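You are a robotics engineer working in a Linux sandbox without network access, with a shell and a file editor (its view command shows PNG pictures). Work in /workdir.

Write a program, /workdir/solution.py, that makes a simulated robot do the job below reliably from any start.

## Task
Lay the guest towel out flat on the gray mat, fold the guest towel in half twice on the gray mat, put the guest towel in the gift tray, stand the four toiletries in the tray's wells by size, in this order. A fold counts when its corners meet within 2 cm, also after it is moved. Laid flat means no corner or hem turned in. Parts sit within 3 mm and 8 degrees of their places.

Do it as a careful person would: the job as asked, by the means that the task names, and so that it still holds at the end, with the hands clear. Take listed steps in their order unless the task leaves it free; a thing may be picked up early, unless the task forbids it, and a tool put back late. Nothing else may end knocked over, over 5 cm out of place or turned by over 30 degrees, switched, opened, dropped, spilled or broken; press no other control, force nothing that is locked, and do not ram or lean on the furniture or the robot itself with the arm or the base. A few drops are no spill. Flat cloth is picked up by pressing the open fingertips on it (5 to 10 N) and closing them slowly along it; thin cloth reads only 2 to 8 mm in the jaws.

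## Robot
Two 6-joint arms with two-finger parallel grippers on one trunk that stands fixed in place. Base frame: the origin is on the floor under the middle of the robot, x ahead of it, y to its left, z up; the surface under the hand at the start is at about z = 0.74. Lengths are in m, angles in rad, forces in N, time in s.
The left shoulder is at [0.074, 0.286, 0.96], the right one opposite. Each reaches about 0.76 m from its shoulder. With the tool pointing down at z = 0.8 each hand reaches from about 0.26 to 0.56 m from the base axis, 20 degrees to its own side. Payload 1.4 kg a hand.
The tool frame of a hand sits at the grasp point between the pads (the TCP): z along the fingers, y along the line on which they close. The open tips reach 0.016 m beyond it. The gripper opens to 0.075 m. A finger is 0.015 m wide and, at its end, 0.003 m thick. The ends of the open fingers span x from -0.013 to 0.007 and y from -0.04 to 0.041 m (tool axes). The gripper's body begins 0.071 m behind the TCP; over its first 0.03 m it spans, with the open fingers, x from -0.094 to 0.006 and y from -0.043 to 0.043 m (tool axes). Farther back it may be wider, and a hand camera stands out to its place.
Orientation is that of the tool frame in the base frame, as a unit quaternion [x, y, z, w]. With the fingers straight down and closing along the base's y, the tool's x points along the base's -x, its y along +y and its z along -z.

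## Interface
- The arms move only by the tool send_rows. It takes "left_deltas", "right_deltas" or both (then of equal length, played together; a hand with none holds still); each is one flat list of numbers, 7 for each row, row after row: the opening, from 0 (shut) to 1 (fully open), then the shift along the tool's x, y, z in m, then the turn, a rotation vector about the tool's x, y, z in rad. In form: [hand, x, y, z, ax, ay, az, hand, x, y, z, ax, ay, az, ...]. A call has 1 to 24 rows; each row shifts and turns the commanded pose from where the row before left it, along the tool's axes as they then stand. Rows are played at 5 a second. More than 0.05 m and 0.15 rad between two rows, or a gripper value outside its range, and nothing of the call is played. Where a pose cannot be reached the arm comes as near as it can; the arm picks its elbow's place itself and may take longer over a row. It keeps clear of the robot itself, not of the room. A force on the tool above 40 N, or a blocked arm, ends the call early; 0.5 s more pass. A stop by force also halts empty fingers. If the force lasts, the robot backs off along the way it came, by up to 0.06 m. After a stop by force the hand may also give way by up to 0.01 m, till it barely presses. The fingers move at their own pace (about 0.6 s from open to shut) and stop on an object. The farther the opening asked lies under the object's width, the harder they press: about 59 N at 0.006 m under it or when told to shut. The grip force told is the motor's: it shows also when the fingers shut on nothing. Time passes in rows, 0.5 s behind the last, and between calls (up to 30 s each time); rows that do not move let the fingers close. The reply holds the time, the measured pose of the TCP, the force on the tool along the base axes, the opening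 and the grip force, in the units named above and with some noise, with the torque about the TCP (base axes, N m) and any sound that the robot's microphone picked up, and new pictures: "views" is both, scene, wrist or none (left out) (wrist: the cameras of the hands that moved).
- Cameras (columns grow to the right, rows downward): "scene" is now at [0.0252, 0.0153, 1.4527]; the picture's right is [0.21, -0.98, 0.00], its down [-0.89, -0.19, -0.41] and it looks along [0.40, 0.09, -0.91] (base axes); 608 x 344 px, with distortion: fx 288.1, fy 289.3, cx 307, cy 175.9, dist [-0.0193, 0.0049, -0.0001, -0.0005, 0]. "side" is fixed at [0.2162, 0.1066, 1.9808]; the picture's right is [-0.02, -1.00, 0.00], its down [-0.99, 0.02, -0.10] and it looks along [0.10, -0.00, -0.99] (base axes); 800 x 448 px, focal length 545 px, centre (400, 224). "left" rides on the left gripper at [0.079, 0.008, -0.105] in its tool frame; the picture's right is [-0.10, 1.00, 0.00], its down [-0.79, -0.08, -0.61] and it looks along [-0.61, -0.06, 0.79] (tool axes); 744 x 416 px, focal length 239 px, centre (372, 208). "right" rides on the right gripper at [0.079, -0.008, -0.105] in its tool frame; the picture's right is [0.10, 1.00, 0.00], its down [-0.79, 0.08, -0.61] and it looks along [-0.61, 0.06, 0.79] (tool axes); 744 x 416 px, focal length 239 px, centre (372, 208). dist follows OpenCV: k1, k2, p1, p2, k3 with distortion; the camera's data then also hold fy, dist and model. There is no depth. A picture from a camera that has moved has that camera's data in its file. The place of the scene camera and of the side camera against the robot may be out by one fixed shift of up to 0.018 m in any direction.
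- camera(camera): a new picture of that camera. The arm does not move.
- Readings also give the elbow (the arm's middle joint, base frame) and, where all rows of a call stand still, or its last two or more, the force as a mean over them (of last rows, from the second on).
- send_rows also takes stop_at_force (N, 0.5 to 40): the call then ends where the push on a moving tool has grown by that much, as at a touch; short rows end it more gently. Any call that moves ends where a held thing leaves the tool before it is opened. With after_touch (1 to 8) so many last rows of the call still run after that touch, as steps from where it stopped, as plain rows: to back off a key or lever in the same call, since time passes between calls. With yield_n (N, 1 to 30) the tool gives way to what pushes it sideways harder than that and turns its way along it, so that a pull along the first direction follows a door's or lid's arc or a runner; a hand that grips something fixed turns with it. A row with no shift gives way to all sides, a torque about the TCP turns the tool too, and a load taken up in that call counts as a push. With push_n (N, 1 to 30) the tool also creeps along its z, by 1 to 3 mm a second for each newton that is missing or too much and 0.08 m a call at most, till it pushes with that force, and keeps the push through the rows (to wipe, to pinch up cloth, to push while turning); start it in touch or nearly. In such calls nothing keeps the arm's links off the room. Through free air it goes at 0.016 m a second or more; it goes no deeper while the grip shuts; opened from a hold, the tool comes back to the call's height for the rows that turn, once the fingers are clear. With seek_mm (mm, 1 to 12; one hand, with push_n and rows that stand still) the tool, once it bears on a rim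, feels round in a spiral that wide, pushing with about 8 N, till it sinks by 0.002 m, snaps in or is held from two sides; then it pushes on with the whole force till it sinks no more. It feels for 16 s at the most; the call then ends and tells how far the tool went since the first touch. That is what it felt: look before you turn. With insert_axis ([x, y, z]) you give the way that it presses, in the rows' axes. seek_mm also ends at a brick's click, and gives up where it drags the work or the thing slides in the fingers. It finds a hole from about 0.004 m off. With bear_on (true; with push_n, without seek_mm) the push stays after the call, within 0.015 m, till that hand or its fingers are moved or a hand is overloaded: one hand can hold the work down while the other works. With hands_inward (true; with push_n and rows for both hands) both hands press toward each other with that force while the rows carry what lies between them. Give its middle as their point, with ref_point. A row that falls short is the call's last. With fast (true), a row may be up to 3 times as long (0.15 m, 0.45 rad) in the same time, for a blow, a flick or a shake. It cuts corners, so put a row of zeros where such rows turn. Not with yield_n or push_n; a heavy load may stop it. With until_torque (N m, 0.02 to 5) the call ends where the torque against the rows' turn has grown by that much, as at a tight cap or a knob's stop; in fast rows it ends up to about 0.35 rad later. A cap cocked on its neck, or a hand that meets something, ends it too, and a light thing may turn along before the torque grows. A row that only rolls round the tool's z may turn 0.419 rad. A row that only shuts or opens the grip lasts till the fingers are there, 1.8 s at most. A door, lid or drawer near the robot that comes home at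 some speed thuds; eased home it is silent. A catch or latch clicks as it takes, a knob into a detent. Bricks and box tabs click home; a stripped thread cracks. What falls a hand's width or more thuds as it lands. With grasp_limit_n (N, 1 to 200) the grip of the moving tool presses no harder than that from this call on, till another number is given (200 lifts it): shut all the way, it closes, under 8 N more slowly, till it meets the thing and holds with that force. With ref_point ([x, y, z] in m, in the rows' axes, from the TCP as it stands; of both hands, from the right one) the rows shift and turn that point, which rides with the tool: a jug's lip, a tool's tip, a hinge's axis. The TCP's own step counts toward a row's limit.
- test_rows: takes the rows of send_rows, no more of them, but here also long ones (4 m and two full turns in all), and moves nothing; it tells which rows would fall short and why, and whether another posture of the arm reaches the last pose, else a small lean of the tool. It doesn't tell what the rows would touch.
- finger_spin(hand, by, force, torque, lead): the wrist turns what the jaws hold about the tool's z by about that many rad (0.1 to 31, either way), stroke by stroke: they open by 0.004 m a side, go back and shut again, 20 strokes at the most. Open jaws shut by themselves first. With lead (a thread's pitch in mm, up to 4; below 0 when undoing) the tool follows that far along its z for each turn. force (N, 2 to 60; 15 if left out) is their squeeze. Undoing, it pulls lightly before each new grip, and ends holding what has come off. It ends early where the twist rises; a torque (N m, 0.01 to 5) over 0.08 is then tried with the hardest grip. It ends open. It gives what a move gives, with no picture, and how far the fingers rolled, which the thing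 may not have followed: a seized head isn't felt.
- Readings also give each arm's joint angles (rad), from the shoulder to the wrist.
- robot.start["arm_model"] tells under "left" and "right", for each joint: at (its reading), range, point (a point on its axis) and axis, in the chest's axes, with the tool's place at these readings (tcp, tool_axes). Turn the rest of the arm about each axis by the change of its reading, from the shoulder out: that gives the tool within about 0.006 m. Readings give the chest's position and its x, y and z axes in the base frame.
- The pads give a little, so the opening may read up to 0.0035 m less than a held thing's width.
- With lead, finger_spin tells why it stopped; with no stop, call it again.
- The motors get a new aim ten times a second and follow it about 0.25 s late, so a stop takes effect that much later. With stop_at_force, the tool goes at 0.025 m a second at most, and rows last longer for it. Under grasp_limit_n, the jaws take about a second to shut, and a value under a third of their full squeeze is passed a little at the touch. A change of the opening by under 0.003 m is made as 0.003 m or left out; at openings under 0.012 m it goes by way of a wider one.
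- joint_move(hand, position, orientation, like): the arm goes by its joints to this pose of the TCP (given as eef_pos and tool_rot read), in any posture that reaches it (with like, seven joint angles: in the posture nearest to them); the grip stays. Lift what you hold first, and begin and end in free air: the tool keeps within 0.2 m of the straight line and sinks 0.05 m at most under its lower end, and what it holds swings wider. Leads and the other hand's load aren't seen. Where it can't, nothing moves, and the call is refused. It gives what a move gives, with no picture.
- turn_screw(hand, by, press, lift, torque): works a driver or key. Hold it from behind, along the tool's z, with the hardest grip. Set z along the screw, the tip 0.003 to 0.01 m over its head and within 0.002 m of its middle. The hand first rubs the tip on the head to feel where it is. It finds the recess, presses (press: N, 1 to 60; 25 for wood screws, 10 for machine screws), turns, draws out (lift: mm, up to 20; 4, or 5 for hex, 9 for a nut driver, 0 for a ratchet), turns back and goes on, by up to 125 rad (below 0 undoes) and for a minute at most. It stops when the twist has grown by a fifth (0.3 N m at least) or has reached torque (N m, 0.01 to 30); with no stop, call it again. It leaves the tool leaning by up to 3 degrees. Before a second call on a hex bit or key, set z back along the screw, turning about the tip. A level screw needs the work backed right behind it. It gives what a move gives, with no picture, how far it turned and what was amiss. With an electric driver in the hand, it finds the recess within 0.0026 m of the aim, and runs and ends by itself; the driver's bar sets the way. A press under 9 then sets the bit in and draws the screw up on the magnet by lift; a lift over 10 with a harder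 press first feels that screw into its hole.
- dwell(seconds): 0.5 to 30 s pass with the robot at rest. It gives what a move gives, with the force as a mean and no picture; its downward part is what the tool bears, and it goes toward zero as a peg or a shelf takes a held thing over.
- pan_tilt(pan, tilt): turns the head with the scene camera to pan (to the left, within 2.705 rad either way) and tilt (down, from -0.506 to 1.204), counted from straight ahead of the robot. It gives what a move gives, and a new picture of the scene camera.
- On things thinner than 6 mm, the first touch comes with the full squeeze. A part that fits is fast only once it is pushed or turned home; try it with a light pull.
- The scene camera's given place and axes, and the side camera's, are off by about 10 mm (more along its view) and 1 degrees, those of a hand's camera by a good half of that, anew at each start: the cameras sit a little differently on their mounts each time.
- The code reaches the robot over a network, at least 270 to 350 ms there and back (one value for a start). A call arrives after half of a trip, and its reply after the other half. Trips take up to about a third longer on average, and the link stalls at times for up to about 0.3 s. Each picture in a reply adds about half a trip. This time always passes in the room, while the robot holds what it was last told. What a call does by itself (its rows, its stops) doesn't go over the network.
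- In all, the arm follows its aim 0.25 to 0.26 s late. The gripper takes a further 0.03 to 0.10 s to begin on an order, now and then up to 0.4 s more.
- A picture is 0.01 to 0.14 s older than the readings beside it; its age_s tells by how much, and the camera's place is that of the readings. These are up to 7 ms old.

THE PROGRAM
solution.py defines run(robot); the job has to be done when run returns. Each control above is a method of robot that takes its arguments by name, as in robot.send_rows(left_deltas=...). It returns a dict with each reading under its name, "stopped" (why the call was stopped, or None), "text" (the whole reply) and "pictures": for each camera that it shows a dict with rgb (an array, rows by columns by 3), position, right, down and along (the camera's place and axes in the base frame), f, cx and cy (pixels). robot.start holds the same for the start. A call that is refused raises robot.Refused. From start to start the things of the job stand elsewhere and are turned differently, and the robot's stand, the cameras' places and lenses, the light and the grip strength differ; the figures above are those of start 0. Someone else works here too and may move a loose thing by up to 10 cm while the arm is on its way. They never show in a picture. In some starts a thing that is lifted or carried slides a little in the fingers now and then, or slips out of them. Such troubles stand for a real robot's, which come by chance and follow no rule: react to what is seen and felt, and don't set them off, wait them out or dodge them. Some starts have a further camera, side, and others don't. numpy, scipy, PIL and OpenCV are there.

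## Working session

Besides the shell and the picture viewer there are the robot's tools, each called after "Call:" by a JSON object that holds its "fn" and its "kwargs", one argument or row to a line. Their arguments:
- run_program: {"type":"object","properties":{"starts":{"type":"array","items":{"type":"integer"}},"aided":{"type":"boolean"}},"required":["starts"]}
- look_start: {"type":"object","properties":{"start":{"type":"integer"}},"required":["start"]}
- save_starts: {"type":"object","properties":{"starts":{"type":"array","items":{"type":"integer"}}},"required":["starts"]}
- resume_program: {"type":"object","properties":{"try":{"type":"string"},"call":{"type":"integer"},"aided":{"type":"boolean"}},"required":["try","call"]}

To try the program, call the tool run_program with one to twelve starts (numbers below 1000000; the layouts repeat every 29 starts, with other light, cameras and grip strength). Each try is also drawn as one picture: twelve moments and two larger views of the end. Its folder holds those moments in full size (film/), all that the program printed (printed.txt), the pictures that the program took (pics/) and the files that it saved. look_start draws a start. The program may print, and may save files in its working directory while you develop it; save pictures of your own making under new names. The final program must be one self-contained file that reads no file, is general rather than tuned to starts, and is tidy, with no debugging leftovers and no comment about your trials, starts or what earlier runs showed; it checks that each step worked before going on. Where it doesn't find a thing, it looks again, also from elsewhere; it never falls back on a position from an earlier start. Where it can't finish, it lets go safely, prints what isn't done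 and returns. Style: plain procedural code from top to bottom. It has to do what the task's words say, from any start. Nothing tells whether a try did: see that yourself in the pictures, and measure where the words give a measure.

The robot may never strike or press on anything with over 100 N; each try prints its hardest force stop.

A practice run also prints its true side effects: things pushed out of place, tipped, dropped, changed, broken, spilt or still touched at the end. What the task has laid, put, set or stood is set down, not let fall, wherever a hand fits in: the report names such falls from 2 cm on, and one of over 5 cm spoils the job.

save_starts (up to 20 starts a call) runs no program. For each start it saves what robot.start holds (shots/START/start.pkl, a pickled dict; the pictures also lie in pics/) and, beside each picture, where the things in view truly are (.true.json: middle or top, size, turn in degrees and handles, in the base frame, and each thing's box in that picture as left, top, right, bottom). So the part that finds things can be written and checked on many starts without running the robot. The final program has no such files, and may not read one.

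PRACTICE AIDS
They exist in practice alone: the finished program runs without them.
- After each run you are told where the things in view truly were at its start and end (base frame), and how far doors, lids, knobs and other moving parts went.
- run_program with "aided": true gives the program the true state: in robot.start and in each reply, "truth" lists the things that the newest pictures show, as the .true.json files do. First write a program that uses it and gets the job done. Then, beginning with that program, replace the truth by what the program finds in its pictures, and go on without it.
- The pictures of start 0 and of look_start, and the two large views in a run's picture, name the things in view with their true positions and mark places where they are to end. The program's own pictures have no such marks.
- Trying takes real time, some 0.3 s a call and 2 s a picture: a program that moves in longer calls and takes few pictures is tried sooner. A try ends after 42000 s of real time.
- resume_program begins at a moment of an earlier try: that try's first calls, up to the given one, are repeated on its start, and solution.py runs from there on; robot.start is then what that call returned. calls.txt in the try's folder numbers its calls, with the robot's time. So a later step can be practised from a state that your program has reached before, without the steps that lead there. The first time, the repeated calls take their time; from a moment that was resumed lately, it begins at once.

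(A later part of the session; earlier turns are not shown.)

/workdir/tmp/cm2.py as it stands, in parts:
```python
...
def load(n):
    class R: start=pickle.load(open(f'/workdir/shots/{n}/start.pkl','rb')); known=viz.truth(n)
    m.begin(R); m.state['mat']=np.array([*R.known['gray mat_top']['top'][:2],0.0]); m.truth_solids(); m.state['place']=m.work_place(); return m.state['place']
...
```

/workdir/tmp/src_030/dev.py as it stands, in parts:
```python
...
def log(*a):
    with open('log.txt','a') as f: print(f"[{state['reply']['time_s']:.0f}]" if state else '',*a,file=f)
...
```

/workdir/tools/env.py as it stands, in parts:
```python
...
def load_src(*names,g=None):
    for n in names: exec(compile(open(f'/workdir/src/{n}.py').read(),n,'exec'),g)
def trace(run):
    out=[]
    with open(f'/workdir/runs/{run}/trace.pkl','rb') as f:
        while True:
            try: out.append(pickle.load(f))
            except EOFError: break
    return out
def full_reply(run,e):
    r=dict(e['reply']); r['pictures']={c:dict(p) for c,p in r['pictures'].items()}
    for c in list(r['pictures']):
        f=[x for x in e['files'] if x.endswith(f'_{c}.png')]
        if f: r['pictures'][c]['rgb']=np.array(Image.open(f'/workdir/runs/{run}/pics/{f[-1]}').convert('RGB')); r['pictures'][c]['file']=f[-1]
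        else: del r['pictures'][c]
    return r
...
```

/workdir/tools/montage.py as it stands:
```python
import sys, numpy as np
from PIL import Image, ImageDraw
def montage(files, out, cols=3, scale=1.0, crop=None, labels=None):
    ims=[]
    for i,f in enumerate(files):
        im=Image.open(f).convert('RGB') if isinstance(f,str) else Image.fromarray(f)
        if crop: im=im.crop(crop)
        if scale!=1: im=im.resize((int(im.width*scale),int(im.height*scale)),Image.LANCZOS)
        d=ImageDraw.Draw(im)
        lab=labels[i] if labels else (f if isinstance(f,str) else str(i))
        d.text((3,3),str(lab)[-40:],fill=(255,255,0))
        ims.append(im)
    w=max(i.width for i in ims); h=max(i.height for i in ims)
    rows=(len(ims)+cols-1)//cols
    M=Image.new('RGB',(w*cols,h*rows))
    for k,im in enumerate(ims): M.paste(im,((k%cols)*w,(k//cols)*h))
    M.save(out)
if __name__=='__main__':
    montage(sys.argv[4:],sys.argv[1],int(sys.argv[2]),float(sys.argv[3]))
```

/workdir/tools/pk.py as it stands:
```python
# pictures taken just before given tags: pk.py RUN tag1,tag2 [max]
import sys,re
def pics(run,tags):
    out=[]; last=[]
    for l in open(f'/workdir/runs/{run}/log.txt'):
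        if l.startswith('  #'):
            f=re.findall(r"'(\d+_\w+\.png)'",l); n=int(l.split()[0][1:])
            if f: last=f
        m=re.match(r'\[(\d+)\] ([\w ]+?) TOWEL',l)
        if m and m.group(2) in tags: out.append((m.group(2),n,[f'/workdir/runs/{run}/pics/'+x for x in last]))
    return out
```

```bash
cd /workdir; sed -n 1,120p src/c_see.py; cat tools/env.py; cat src/f_hand.py
```

```text
# ---------------------------------------------------------------- cameras

LIGHT, WARM, TRAY = range(3)
FINGER = np.array([[0.007, 0, 0.016], [-0.007, 0, 0.016], [0.007, 0.003, 0.016], [-0.007, 0.003, 0.016],
                   [0.003, 0.009, -0.007], [0.014, 0, -0.066], [0.01, 0.024, -0.066],
                   [-0.06, 0, -0.058], [-0.05, 0.024, -0.066]])
NEAR_TIP = np.array([0.007, 0.0, 0.015])


def picture(name, reply=None):
    """A picture with its camera's data, as the robot tells them."""
    reply = reply or state["reply"]
    shown = reply["pictures"][name]
    view = dict(name=name, rgb=shown["rgb"], dist=shown.get("dist"),
                f=np.array([shown["f"], shown.get("fy", shown["f"])]), c=np.array([shown["cx"], shown["cy"]]) - 0.5)
    p, R = np.array(shown["position"], float), np.column_stack([shown["right"], shown["down"], shown["along"]])
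    if name in HANDS:
        tool_p, tool_R = view["reading"] = reading(name, reply)
        view.update(lines=joint_lines(name, tool_p, tool_R), jaw=reply[name + "_grip_width"])
        p, R = tool_R.T @ (p - tool_p), tool_R.T @ R
    view["told"] = p, R
    return placed(view)


def placed(view, error=None):
    """The picture with its camera put where it really is."""
    name, (p, R) = view["name"], view["told"]
    if name not in HANDS:
        error = state["head"] if error is None else error
        return {**view, "p": p + error[3:], "R": turn(error[:3]) @ R}
    error = state["error"][name] if error is None else error
    tool_p, tool_R = true_pose(name, *view["reading"], error, view["lines"])
    askew = turn(error[10:])
    p = NEAR_TIP + askew @ (p + state["mount"][name] - NEAR_TIP)
    return {**view, "p": tool_p + tool_R @ p, "R": tool_R @ askew @ R, "tool": (tool_p, tool_R)}


def nudged(view, change):
    """The picture with its camera, and its hand, turned about the camera and shifted."""
    askew = turn(change[:3])
    moved = {**view, "p": view["p"] + change[3:], "R": askew @ view["R"]}
    if "tool" in view:
        moved["tool"] = moved["p"] + askew @ (view["tool"][0] - view["p"]), askew @ view["tool"][1]
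    return moved


def look(name):
    """A new picture, with its colours worked out."""
    state["reply"] = {**state["reply"], **state["robot"].camera(camera=name)}
    return seen(name)


def seen(name, reply=None):
    return with_colours(picture(name, reply))


def distort(view, xy):
    if view["dist"] is None:
        return xy
    k1, k2, p1, p2, k3 = view["dist"]
    x, y = xy[..., 0], xy[..., 1]
    r = np.minimum(x * x + y * y, 4.0)
    gain = 1 + r * (k1 + r * (k2 + r * k3))
    return np.stack([x * gain + 2 * p1 * x * y + p2 * (r + 2 * x * x),
                     y * gain + 2 * p2 * x * y + p1 * (r + 2 * y * y)], -1)


def project(view, points):
    local = (np.asarray(points) - view["p"]) @ view["R"]
    return distort(view, local[..., :2] / np.maximum(local[..., 2:], 1e-3)) * view["f"] + view["c"]


def rays(view, pixels):
    shown = (np.asarray(pixels, float) - view["c"]) / view["f"]
    xy = shown
    for _ in range(4):
        xy = xy + shown - distort(view, xy)
    return np.concatenate([xy, np.ones_like(xy[..., :1])], -1) @ view["R"].T


def on_level(view, pixels, z):
    d = rays(view, pixels)
    return view["p"] + d * (z - view["p"][2]) / np.minimum(d[..., 2:], -1e-3)


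def sample(image, pixels, outside=0.0):
    """The image's values at these pixels (any leading shape)."""
    return ndimage.map_coordinates(image, [pixels[..., 1], pixels[..., 0]], output=np.float32, order=1, cval=outside)


def covered(view, points):
    """The pixels that the hull of these points covers."""
    mask = np.zeros(view["rgb"].shape[:2], np.uint8)
    pixels = np.round(np.clip(project(view, points), -5000, 5000)).astype(np.int32)
    cv2.fillConvexPoly(mask, cv2.convexHull(pixels.reshape(-1, 2)), 1)
    return mask > 0


def grown(mask, pixels):
    disc = cv2.getStructuringElement(cv2.MORPH_ELLIPSE, (2 * abs(pixels) + 1,) * 2)
    return (cv2.dilate if pixels > 0 else cv2.erode)(mask.astype(np.uint8), disc) > 0


def finger_points(jaw, side):
    return (FINGER + [0, jaw / 2, 0]) * [1, side, 1]


def ramp(value, low, high):
    return np.clip((value - low) / (high - low), 0, 1)


def with_colours(view):
    """Add lightness, red and yellow tint (zero on the mat), and what the camera's own hand hides."""
    level = np.log(cv2.GaussianBlur(view["rgb"].astype(np.float32), (0, 0), 0.7) + 6)
    light, red, yellow = level.mean(2), level[..., 0] - level[..., 1], level[..., 1] - level[..., 2]
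    gray = (np.hypot(red, yellow) < 0.17) & (light >= np.median(light))
    guess = (np.median(red[gray]), np.median(yellow[gray])) if gray.any() else (0.0, 0.0)
    cast = state["cast"].get(view["name"], guess)
    red, yellow = red - cast[0], yellow - cast[1]
import sys,os,glob,pickle,json,numpy as np
sys.path.insert(0,'/workdir/tools')
from PIL import Image
from montage import montage
import viz
def load_src(*names,g=None):
    for n in names: exec(compile(open(f'/workdir/src/{n}.py').read(),n,'exec'),g)
def trace(run):
    out=[]
    with open(f'/workdir/runs/{run}/trace.pkl','rb') as f:
        while True:
            try: out.append(pickle.load(f))
            except EOFError: break
    return out
def full_reply(run,e):
    r=dict(e['reply']); r['pictures']={c:dict(p) for c,p in r['pictures'].items()}
    for c in list(r['pictures']):
        f=[x for x in e['files'] if x.endswith(f'_{c}.png')]
        if f: r['pictures'][c]['rgb']=np.array(Image.open(f'/workdir/runs/{run}/pics/{f[-1]}').convert('RGB')); r['pictures'][c]['file']=f[-1]
        else: del r['pictures'][c]
    return r
def things(reply):
    t=reply.get('truth') or []
    return {th['name']+('_top' if 'top' in th else ''):th for th in (t if isinstance(t,list) else t['things'])}
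np.set_printoptions(precision=4,suppress=True,linewidth=200)
def draw_edges(g,view,rows,window=3,im=None):
    import cv2
    im=view['rgb'].copy() if im is None else im
    px,n,off,w,inv=g['find_edges'](view,rows,window)
    for p,o,ww,i in zip(px,off,w,inv):
        if i>0: cv2.circle(im,tuple(p.round().astype(int)),1,(0,255,0) if ww>0.3 and abs(o)<1.5 else (255,255,0) if ww>0.3 else (255,0,0),-1)
    return im


# ---------------------------------------------------------------- room for the hands

PLATE_EDGE, PLATE_TOP, PLATE_HALF = 0.16, 0.875, 0.45
SAFE, ROLL = 0.875, 1.95
EASES = np.stack(np.meshgrid([0, 0.12, -0.12, 0.25, -0.25, 0.45, -0.45, 0.7, -0.7], np.arange(-18, 19) * 0.08,
                             np.arange(-18, 19) * 0.08), -1).reshape(-1, 3)


def grip_axes(angles):
    """Tool axes from yaw, cant (the fingers lean along their closing line) and tilt (they lean toward the yaw)."""
    return Rotation.from_euler("ZXY", np.asarray(angles, float) * [1, 1, -1] + [0, 0, np.pi]).as_matrix()


def grip_angles(R):
    yaw, cant, rest = Rotation.from_matrix(R).as_euler("ZXY")
    return np.array([yaw, cant, wrap(np.pi - rest)])


def box_points(low, high, count):
    grid = np.stack(np.meshgrid(*[np.linspace(a, b, n) for a, b, n in zip(low, high, count)], indexing="ij"), -1)
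    return grid[((grid == low) | (grid == high)).any(-1)]


def hand_points(hand, jaw):
    """Points on the fingers, the gripper's body, the camera and the wrist, in the tool frame."""
    along = np.linspace(0.15, 1, 6)[:, None, None]
    base = box_points([-0.06, 0, -0.06], [0.013, 0.024, -0.06], (4, 2, 1))
    tip = np.column_stack([np.interp(base[:, 0], [-0.06, 0.013], [-0.007, 0.007]), base[:, 1] / 8, np.full(len(base), TIP)])
    finger = (tip + along * (base - tip)).reshape(-1, 3) + [0, jaw / 2, 0]
    camera = box_points([-0.012, -0.012, -0.018], [0.018, 0.012, 0.012], (2, 2, 2)) @ turn([0, 0.66, 0])
    camera = np.vstack([camera, np.outer([0.3, 0.6], [-0.09, 0, 0.02])]) + [0.088, 0.009 * SIDE[hand], -0.116]
    ring = at(ray(np.arange(8) * np.pi / 4) * 0.04, 0.0) + WRIST * [1, 1, 0]
    return np.vstack([finger, finger * [1, -1, 1], box_points([-0.1, -0.058, -0.105], [0.012, 0.058, -0.062], (5, 5, 2)),
                      camera, ring - UP * 0.13, ring - UP * 0.17, ring - UP * 0.21])


def clearance(points, without=()):
    """How far points are from the table, the robot's plate and all that stands on the table."""
    x, z = points[..., 0], points[..., 2]
    gap = np.minimum(z - MAT_TOP, np.maximum(x - PLATE_EDGE, np.maximum(z - PLATE_TOP, np.abs(points[..., 1]) - PLATE_HALF)))
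    for name, (pose, half, rounding, top) in state["solids"].items():
        low = z < top + 0.02
        if name not in without and low.any():
            beside = box_distance(in_frame(points[low], pose), half) - rounding
            gap[low] = np.minimum(gap[low], np.maximum(beside, z[low] - top))
    return gap


def shortfall(hand, tips, axes, jaw=0.0, without=()):
    """By how much fingertip poses miss the arm's reach or the room that the hand needs; zero where they don't."""
    places = tips - axes[..., 2] * TIP
    lack = np.maximum(1 - reach_margin(hand, places, axes) / 0.09, 0)
    tried = np.argsort(lack, kind="stable")[:np.clip((lack == 0).sum(), 12, 300)]
    points = hand_points(hand, jaw)
    room = clearance(places[tried, None] + points @ axes[tried].transpose(0, 2, 1), without)
    lack += 20
    lack[tried] += np.maximum(np.minimum(0.007, (TIP - points[:, 2]) * 0.1) - room, 0).max(-1) / 0.005 - 20
    return np.where(lack < 1e-9, 0.0, lack)


def cheapest(options, cost, lack_of):
    """The cheapest option that lacks nothing, and its cost; failing that, the nearest one, at a cost above 10."""
    best = None, np.inf
    for part in filter(len, np.split(np.argsort(cost), [1, 40, 300, 1200, 4000])):
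        lack = lack_of(options[part])
        price = np.where(lack > 0, 10 + lack + 0.1 * cost[part], cost[part])
        if price.min() < best[1]:
            best = options[part[price.argmin()]], price.min()
        if best[1] < 10:
            break
    return best


def eased(hand, tip, wish, jaw=0.0, without=()):
    """The angles nearest to the wished ones that reach and room allow at a fingertip place, and their cost."""
    yaw = bearing(hand, tip) + np.clip(wrap(wish[0] - bearing(hand, tip)), -ROLL, ROLL)
    options = np.array([yaw, wish[1], wish[2]]) + EASES
    cost = length(EASES * [1.2, 0.45, 1]) + 5 * (np.abs(options[:, 1]) > 1.45)
    return cheapest(options, cost, lambda angles: shortfall(hand, tip, grip_axes(angles), jaw, without))


def tip_step(tip, R, jaw=None, rows=1):
    return step(np.asarray(tip) - R[:, 2] * TIP, R, jaw, rows)


def air_step(hand, tip, wish, jaw=None, rows=1):
    angles = eased(hand, tip, wish, state["jaw"][hand] if jaw is None else jaw)[0]
    return tip_step(tip, grip_axes(angles), jaw, rows)


def aimed_tip(hand):
    p, R = state["aim"][hand]
    return p + R[:, 2] * TIP


def unwound(hand, tip, angles):
    """The angles with the yaw as the wrist has to turn to it."""
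    return np.array([bearing(hand, tip) + wrap(angles[0] - bearing(hand, tip)), angles[1], angles[2]])


def aimed_angles(hand):
    return unwound(hand, aimed_tip(hand), grip_angles(state["aim"][hand][1]))


def sweep(hand, start, end, count):
    """Evenly spaced places from one to another that keep round the arm's own base."""
    run = np.linspace(0, 1, count + 1)
    turned, out = (a + (b - a) * run for a, b in zip(*[(bearing(hand, p), length(p[:2] - arm_base(hand))) for p in (start, end)]))
    return at(arm_base(hand) + ray(turned) * out[:, None], start[2] + (end[2] - start[2]) * run)


def way(hand, tip, wish, jaw=None):
    """A path over everything on the table to a fingertip place."""
    start, first, last = aimed_tip(hand), aimed_angles(hand), unwound(hand, tip, wish)
    near = length(tip[:2] - start[:2]) < 0.04 and abs(last[0] - first[0]) < 0.3
    places = sweep(hand, *(at(p, max(p[2], 0 if near else SAFE)) for p in (start, tip)), 4)
    path = [air_step(hand, place, first + (last - first) * k / 4, jaw if k == 4 else None) for k, place in enumerate(places)]
    return path + [air_step(hand, tip, wish, jaw)]


def travel(goals, jaw=None, views=None):
    """Take hands to their goals (fingertip place and wished angles) by way of a safe height."""
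    rest = [step(rows=3 if views else 1)]
    there = move({h: way(h, np.asarray(tip, float), wish, jaw) + rest for h, (tip, wish) in goals.items()}, 0.09, views)
    for hand in goals:
        (p, R), (sent_p, sent_R) = reading(hand), state["sent"][hand]
        if length(p - sent_p) > 0.014 or length(turn_vector(R @ sent_R.T)) > 0.05:
            state["sent"][hand], state["aim"][hand] = (p, R), measured(hand)
    return there


def park(hands):
    """Take hands out of the way and of the head's view: together, and where that fails, one after the other."""
    for group in [hands] + [[hand] for hand in hands] * 2:
        away = [h for h in group if length(state["aim"][h][0] - PARK[h][0]) > 0.03]
        if away:
            travel({h: (PARK[h][0] - UP * TIP, grip_angles(PARK[h][1])) for h in away}, JAW)


def peek_pose(hand, eye, target):
    """The fingertip place and angles with which a hand's camera shows a target from a place, and their cost."""
    eye = at(eye, max(eye[2], (PLATE_TOP + 0.05) * (eye[0] < PLATE_EDGE + 0.06)))
    angles = np.stack(np.meshgrid(bearing(hand, eye) + np.linspace(-1.9, 1.9, 27), np.linspace(-0.9, 0.9, 7),
                                  np.linspace(-0.6, 1.0, 17)), -1).reshape(-1, 3)
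    axes = grip_axes(angles)
    sight = (target - eye) @ axes
    tips = eye - axes @ [0.079, 0.008 * SIDE[hand], -0.105 - TIP]
    ahead, aside = np.arctan2(-sight[:, 0], sight[:, 2]), np.abs(sight[:, 1] / length(sight))
    cost = 8 * np.maximum(np.abs(ahead - 0.5) - 0.28, 0) + 2 * aside ** 2 + 8 * ramp(ahead, 0.3, 0.45) * np.maximum(aside - 0.08, 0)
    cost += np.abs(angles - aimed_angles(hand) * [1, 0, 0]) @ [0.1, 0.5, 0.2]
    cost += 20 * (tips[:, 2] - np.abs(axes[:, 2, 1]) * JAW / 2 < target[2] + 0.028)
    best, price = cheapest(np.arange(len(cost)), cost, lambda k: shortfall(hand, tips[k], axes[k], JAW))
    return (tips[best], angles[best]), price
```

```bash
cd /workdir; cat > tools/peeks.py <<'E'
# peeks.py RUNS : collect the peeks (view + true corners, bottom layer first) -> tmp/peeks.pkl
import sys,re,glob,pickle,numpy as np
sys.path.insert(0,'/workdir/tools')
from env import *
from pk import pics
g={}; load_src('a_base','b_move','c_see','d_survey','e_tray','f_hand','g_towel',g=g)
def collect(runs,tags):
  out=[]
  for r in runs:
    for d in sorted(glob.glob(f'/workdir/runs/{r}_*')):
        run=d.split('/')[-1]; tr=trace(run); by={e['n']:e for e in tr}
        class R: start=full_reply(run,tr[0])
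        g['state'].clear(); g['begin'](R)
        last=None; order=None; pose=None
        for l in open(d+'/log.txt'):
            if l.startswith('  #'):
                if '.png' in l: last=int(l.split()[0][1:])
                continue
            m=re.match(r'\[\d+\] packet \[(.*?)\] \[(.*?)\]',l)
            if m: pose=np.array(m[1].split(),float),np.array(m[2].split(),float)
            m=re.match(r'\[(\d+)\] ([\w ]+?) TOWEL (\[\[.*?\]\])',l)
            if not m: continue
            c=np.array(eval(m[3]))
            if m[2]=='fold1':
                y=np.argsort(c[:,1]); Rr=y[:2][np.argsort(c[y[:2],2])]; L=y[2:][np.argsort(c[y[2:],2])]; order=[L[0],L[1],Rr[1],Rr[0]][::-1]
            if m[2] in tags and last is not None and order is not None:
                e=by[last]; st=by.get(last+1,e)['st']; g['state'].update({a:b for a,b in st.items() if b is not None})
                rep=full_reply(run,e)
                for h in ('left','right'):
                    if h in rep['pictures']:
                        v=g['picture'](h,rep); v['file']=f"{d}/pics/{rep['pictures'][h]['file']}"; del v['rgb']
                        out.append(dict(run=run,t=int(m[1]),tag=m[2],view=v,c=c[order],pose=pose,cast=dict(st['cast']),tray=st['tray'],mat=st['mat'],mount=st['mount']))
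  return out
if __name__=='__main__':
    out=collect(sys.argv[1:],('top2','diag2','top4','diag4','end4','side4','hem4'))
    pickle.dump(out,open('/workdir/tmp/peeks.pkl','wb'))
    import collections; print(collections.Counter((p['run'][:3],p['tag']) for p in out))
E
python3 tools/peeks.py 027 028 029 030; grep -ohE "^\[[0-9]+\] \w+[24] TOWEL" runs/02[789]*/log.txt | awk '{print $2}' | sort | uniq -c; sed -n 120,135p src/c_see.py
```

```text
Counter({('030', 'top2'): 40, ('027', 'top4'): 34, ('027', 'diag4'): 33, ('027', 'hem4'): 33, ('030', 'top4'): 32, ('030', 'diag4'): 32, ('027', 'end4'): 29, ('028', 'top4'): 25, ('028', 'diag4'): 25, ('029', 'top4'): 25, ('029', 'diag4'): 25, ('027', 'top2'): 20})
     83 diag4
     29 end4
     33 fold2
     22 held2
     33 hem4
     55 over4
     11 side2
     11 top2
     84 top4
    red, yellow = red - cast[0], yellow - cast[1]
    hidden = np.zeros(light.shape, bool)
    if view["name"] in HANDS:
        p, R = view["tool"]
        body = np.array([[0.006, y, z] for y in (-0.05, 0.05) for z in (-0.058, -0.11)])
        for part in (finger_points(view["jaw"], 1), finger_points(view["jaw"], -1), body):
            hidden |= covered(view, p + part @ R.T)
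        hidden = grown(hidden, 4)
    brown = ramp(red, 0.06, 0.16) * ramp(1.1 * red - yellow, -0.02, 0.06) * ramp(yellow, -0.02, 0.04)
    maps = [light, 1.5 * np.clip(yellow, 0, 0.6), cv2.GaussianBlur(brown, (0, 0), 0.7)]
    return {**view, "light": light, "red": red, "yellow": yellow, "cast": cast, "hidden": hidden, "maps": maps}


def fingertip_pixels(rgb):
    value = cv2.GaussianBlur(rgb.astype(np.float32), (0, 0), 0.7).max(2)
    tips = []
```

```bash
cd /workdir; cat > tools/pv.py <<'E'
# pv.py out "filter" first count [cols] : enlarged crops of the peeks around the corner stack, true corners marked
import sys,pickle,cv2,numpy as np
sys.path.insert(0,'/workdir/tools')
from env import *
g={}; load_src('a_base','b_move','c_see',g=g)
P=pickle.load(open('/workdir/tmp/peeks.pkl','rb'))
def span(c): return np.linalg.norm(c[:,None,:2]-c[:,:2],axis=-1).max()
S=[p for p in P if eval(sys.argv[2],dict(p=p,tag=p['tag'],run=p['run'],span=span(p['c']),tray=p['c'][:,2].min()>0.755))]
print(len(S)); S=S[int(sys.argv[3]):int(sys.argv[3])+int(sys.argv[4])]
ims,labs=[],[]
for p in S:
    rgb=np.array(Image.open(p['view']['file']).convert('RGB')); px=g['project'](p['view'],p['c']); m=px.mean(0)
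    k,h=3,50
    im=cv2.warpAffine(rgb,np.array([[k,0,k*(h-m[0])],[0,k,k*(h-m[1])]]),(2*h*k,2*h*k),flags=cv2.INTER_CUBIC)
    for q,col in zip(px,[(255,0,0),(255,255,0),(0,255,0),(0,255,255)]): cv2.circle(im,tuple(np.round(k*(q-m+h)).astype(int)),2,col,-1)
    ims.append(im); labs.append(f"{p['run'][:3]}_{p['run'][9:]} {p['t']} {p['tag']} {100*span(p['c']):.1f}")
montage(ims,sys.argv[1],int(sys.argv[5]) if len(sys.argv)>5 else 6,labels=labs)
E
python3 tools/pv.py tmp/m.png "run[:3]=='030' and tag[-1]=='4' and span<0.06" 0 30
```

```text
64
```

View /workdir/tmp/m.png

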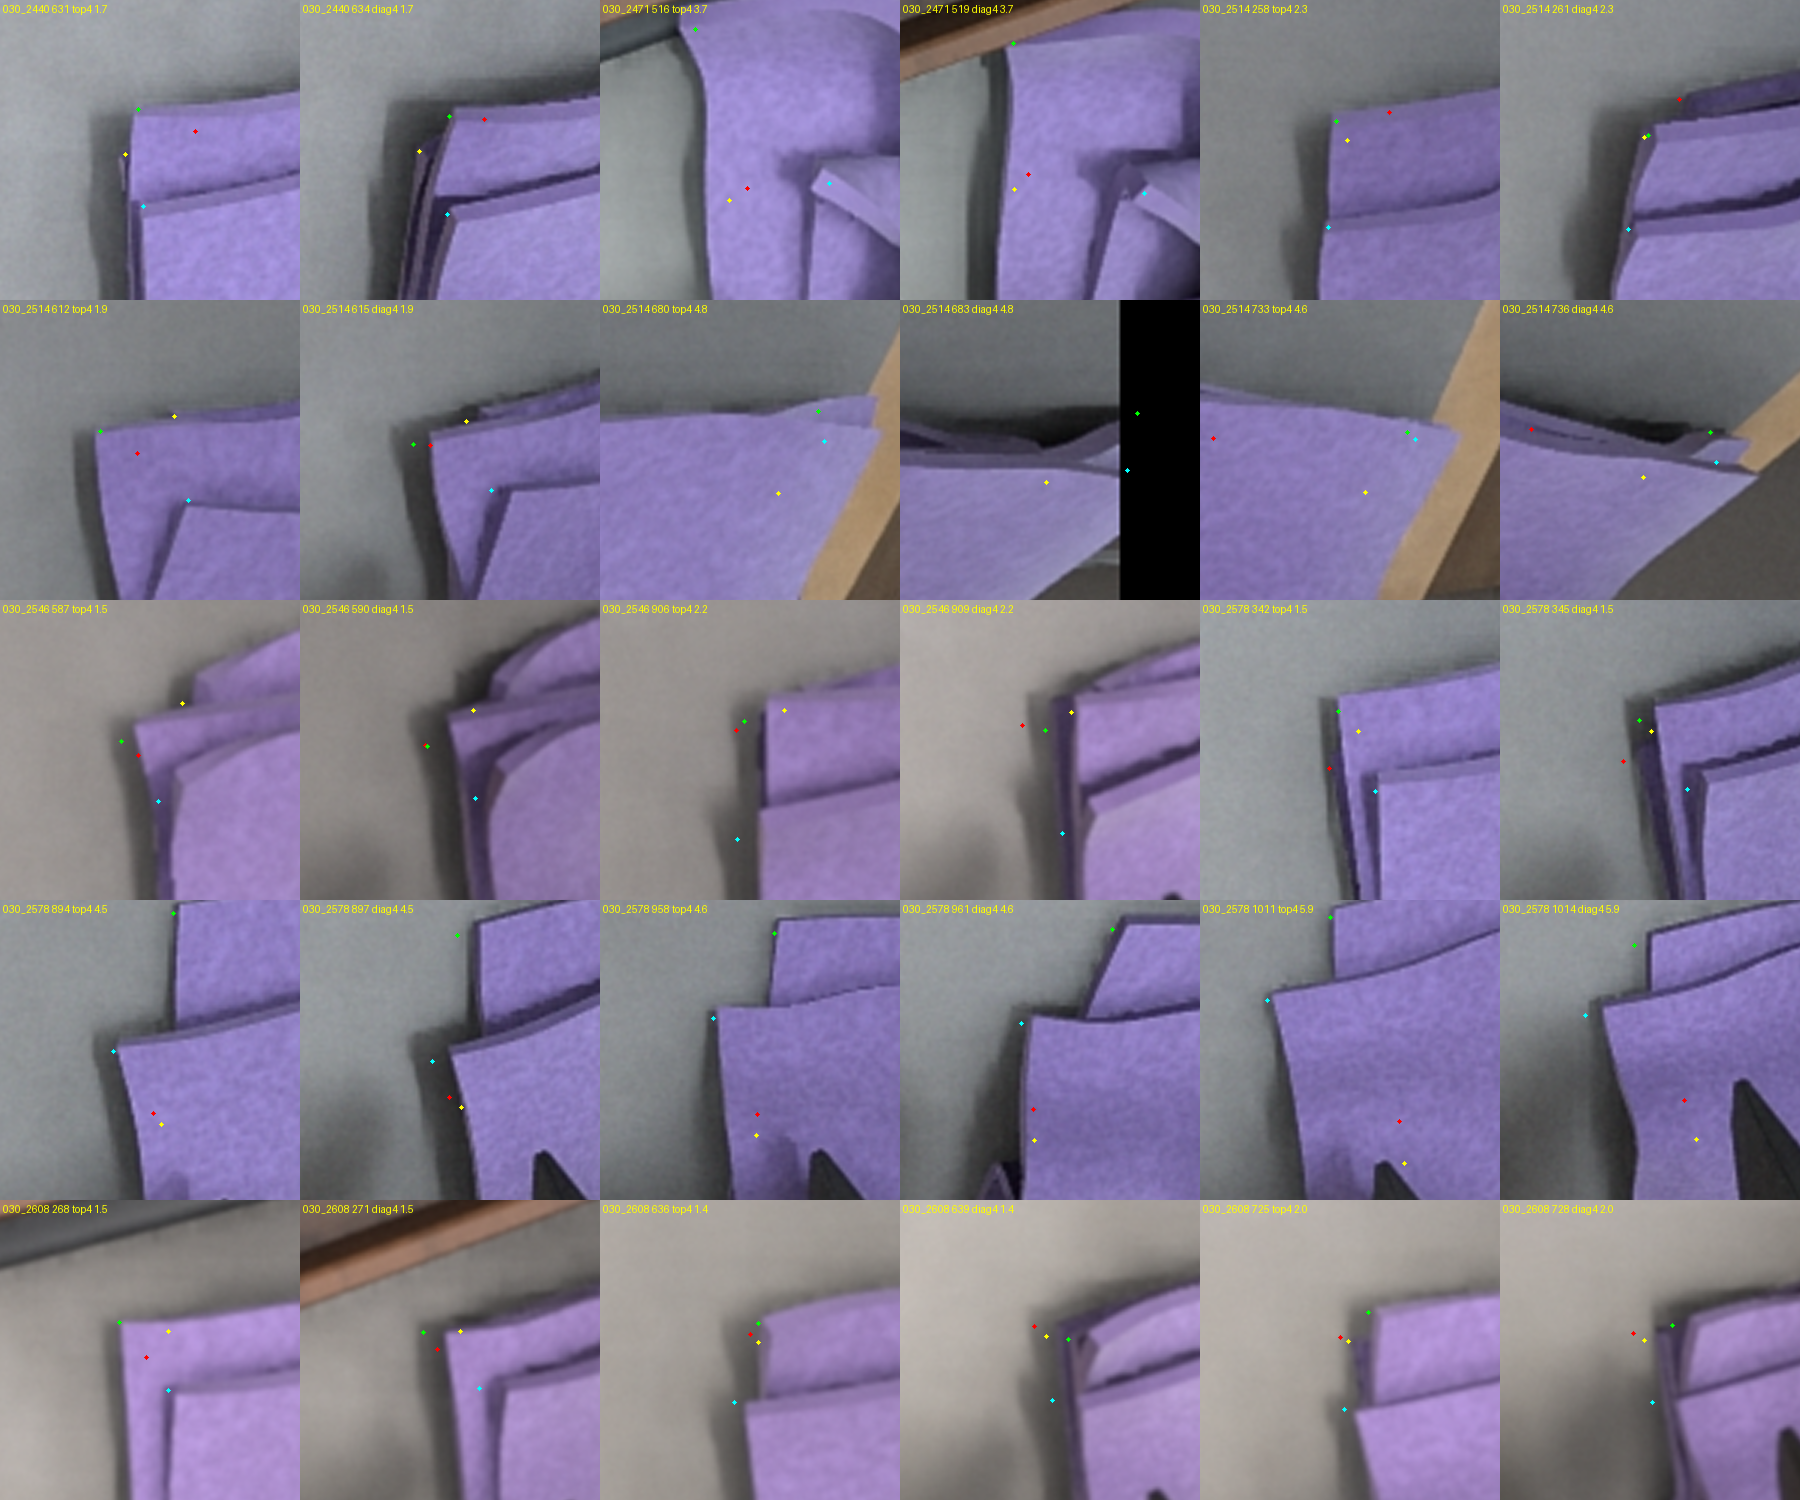

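```bash
cd /workdir; grep -n "def peek_at" -A10 src/x13.py | cut -c1-220; python3 tools/pv.py tmp/m.png "tag in('end4','hem4') and span<0.045" 0 30
```

```text
38
```

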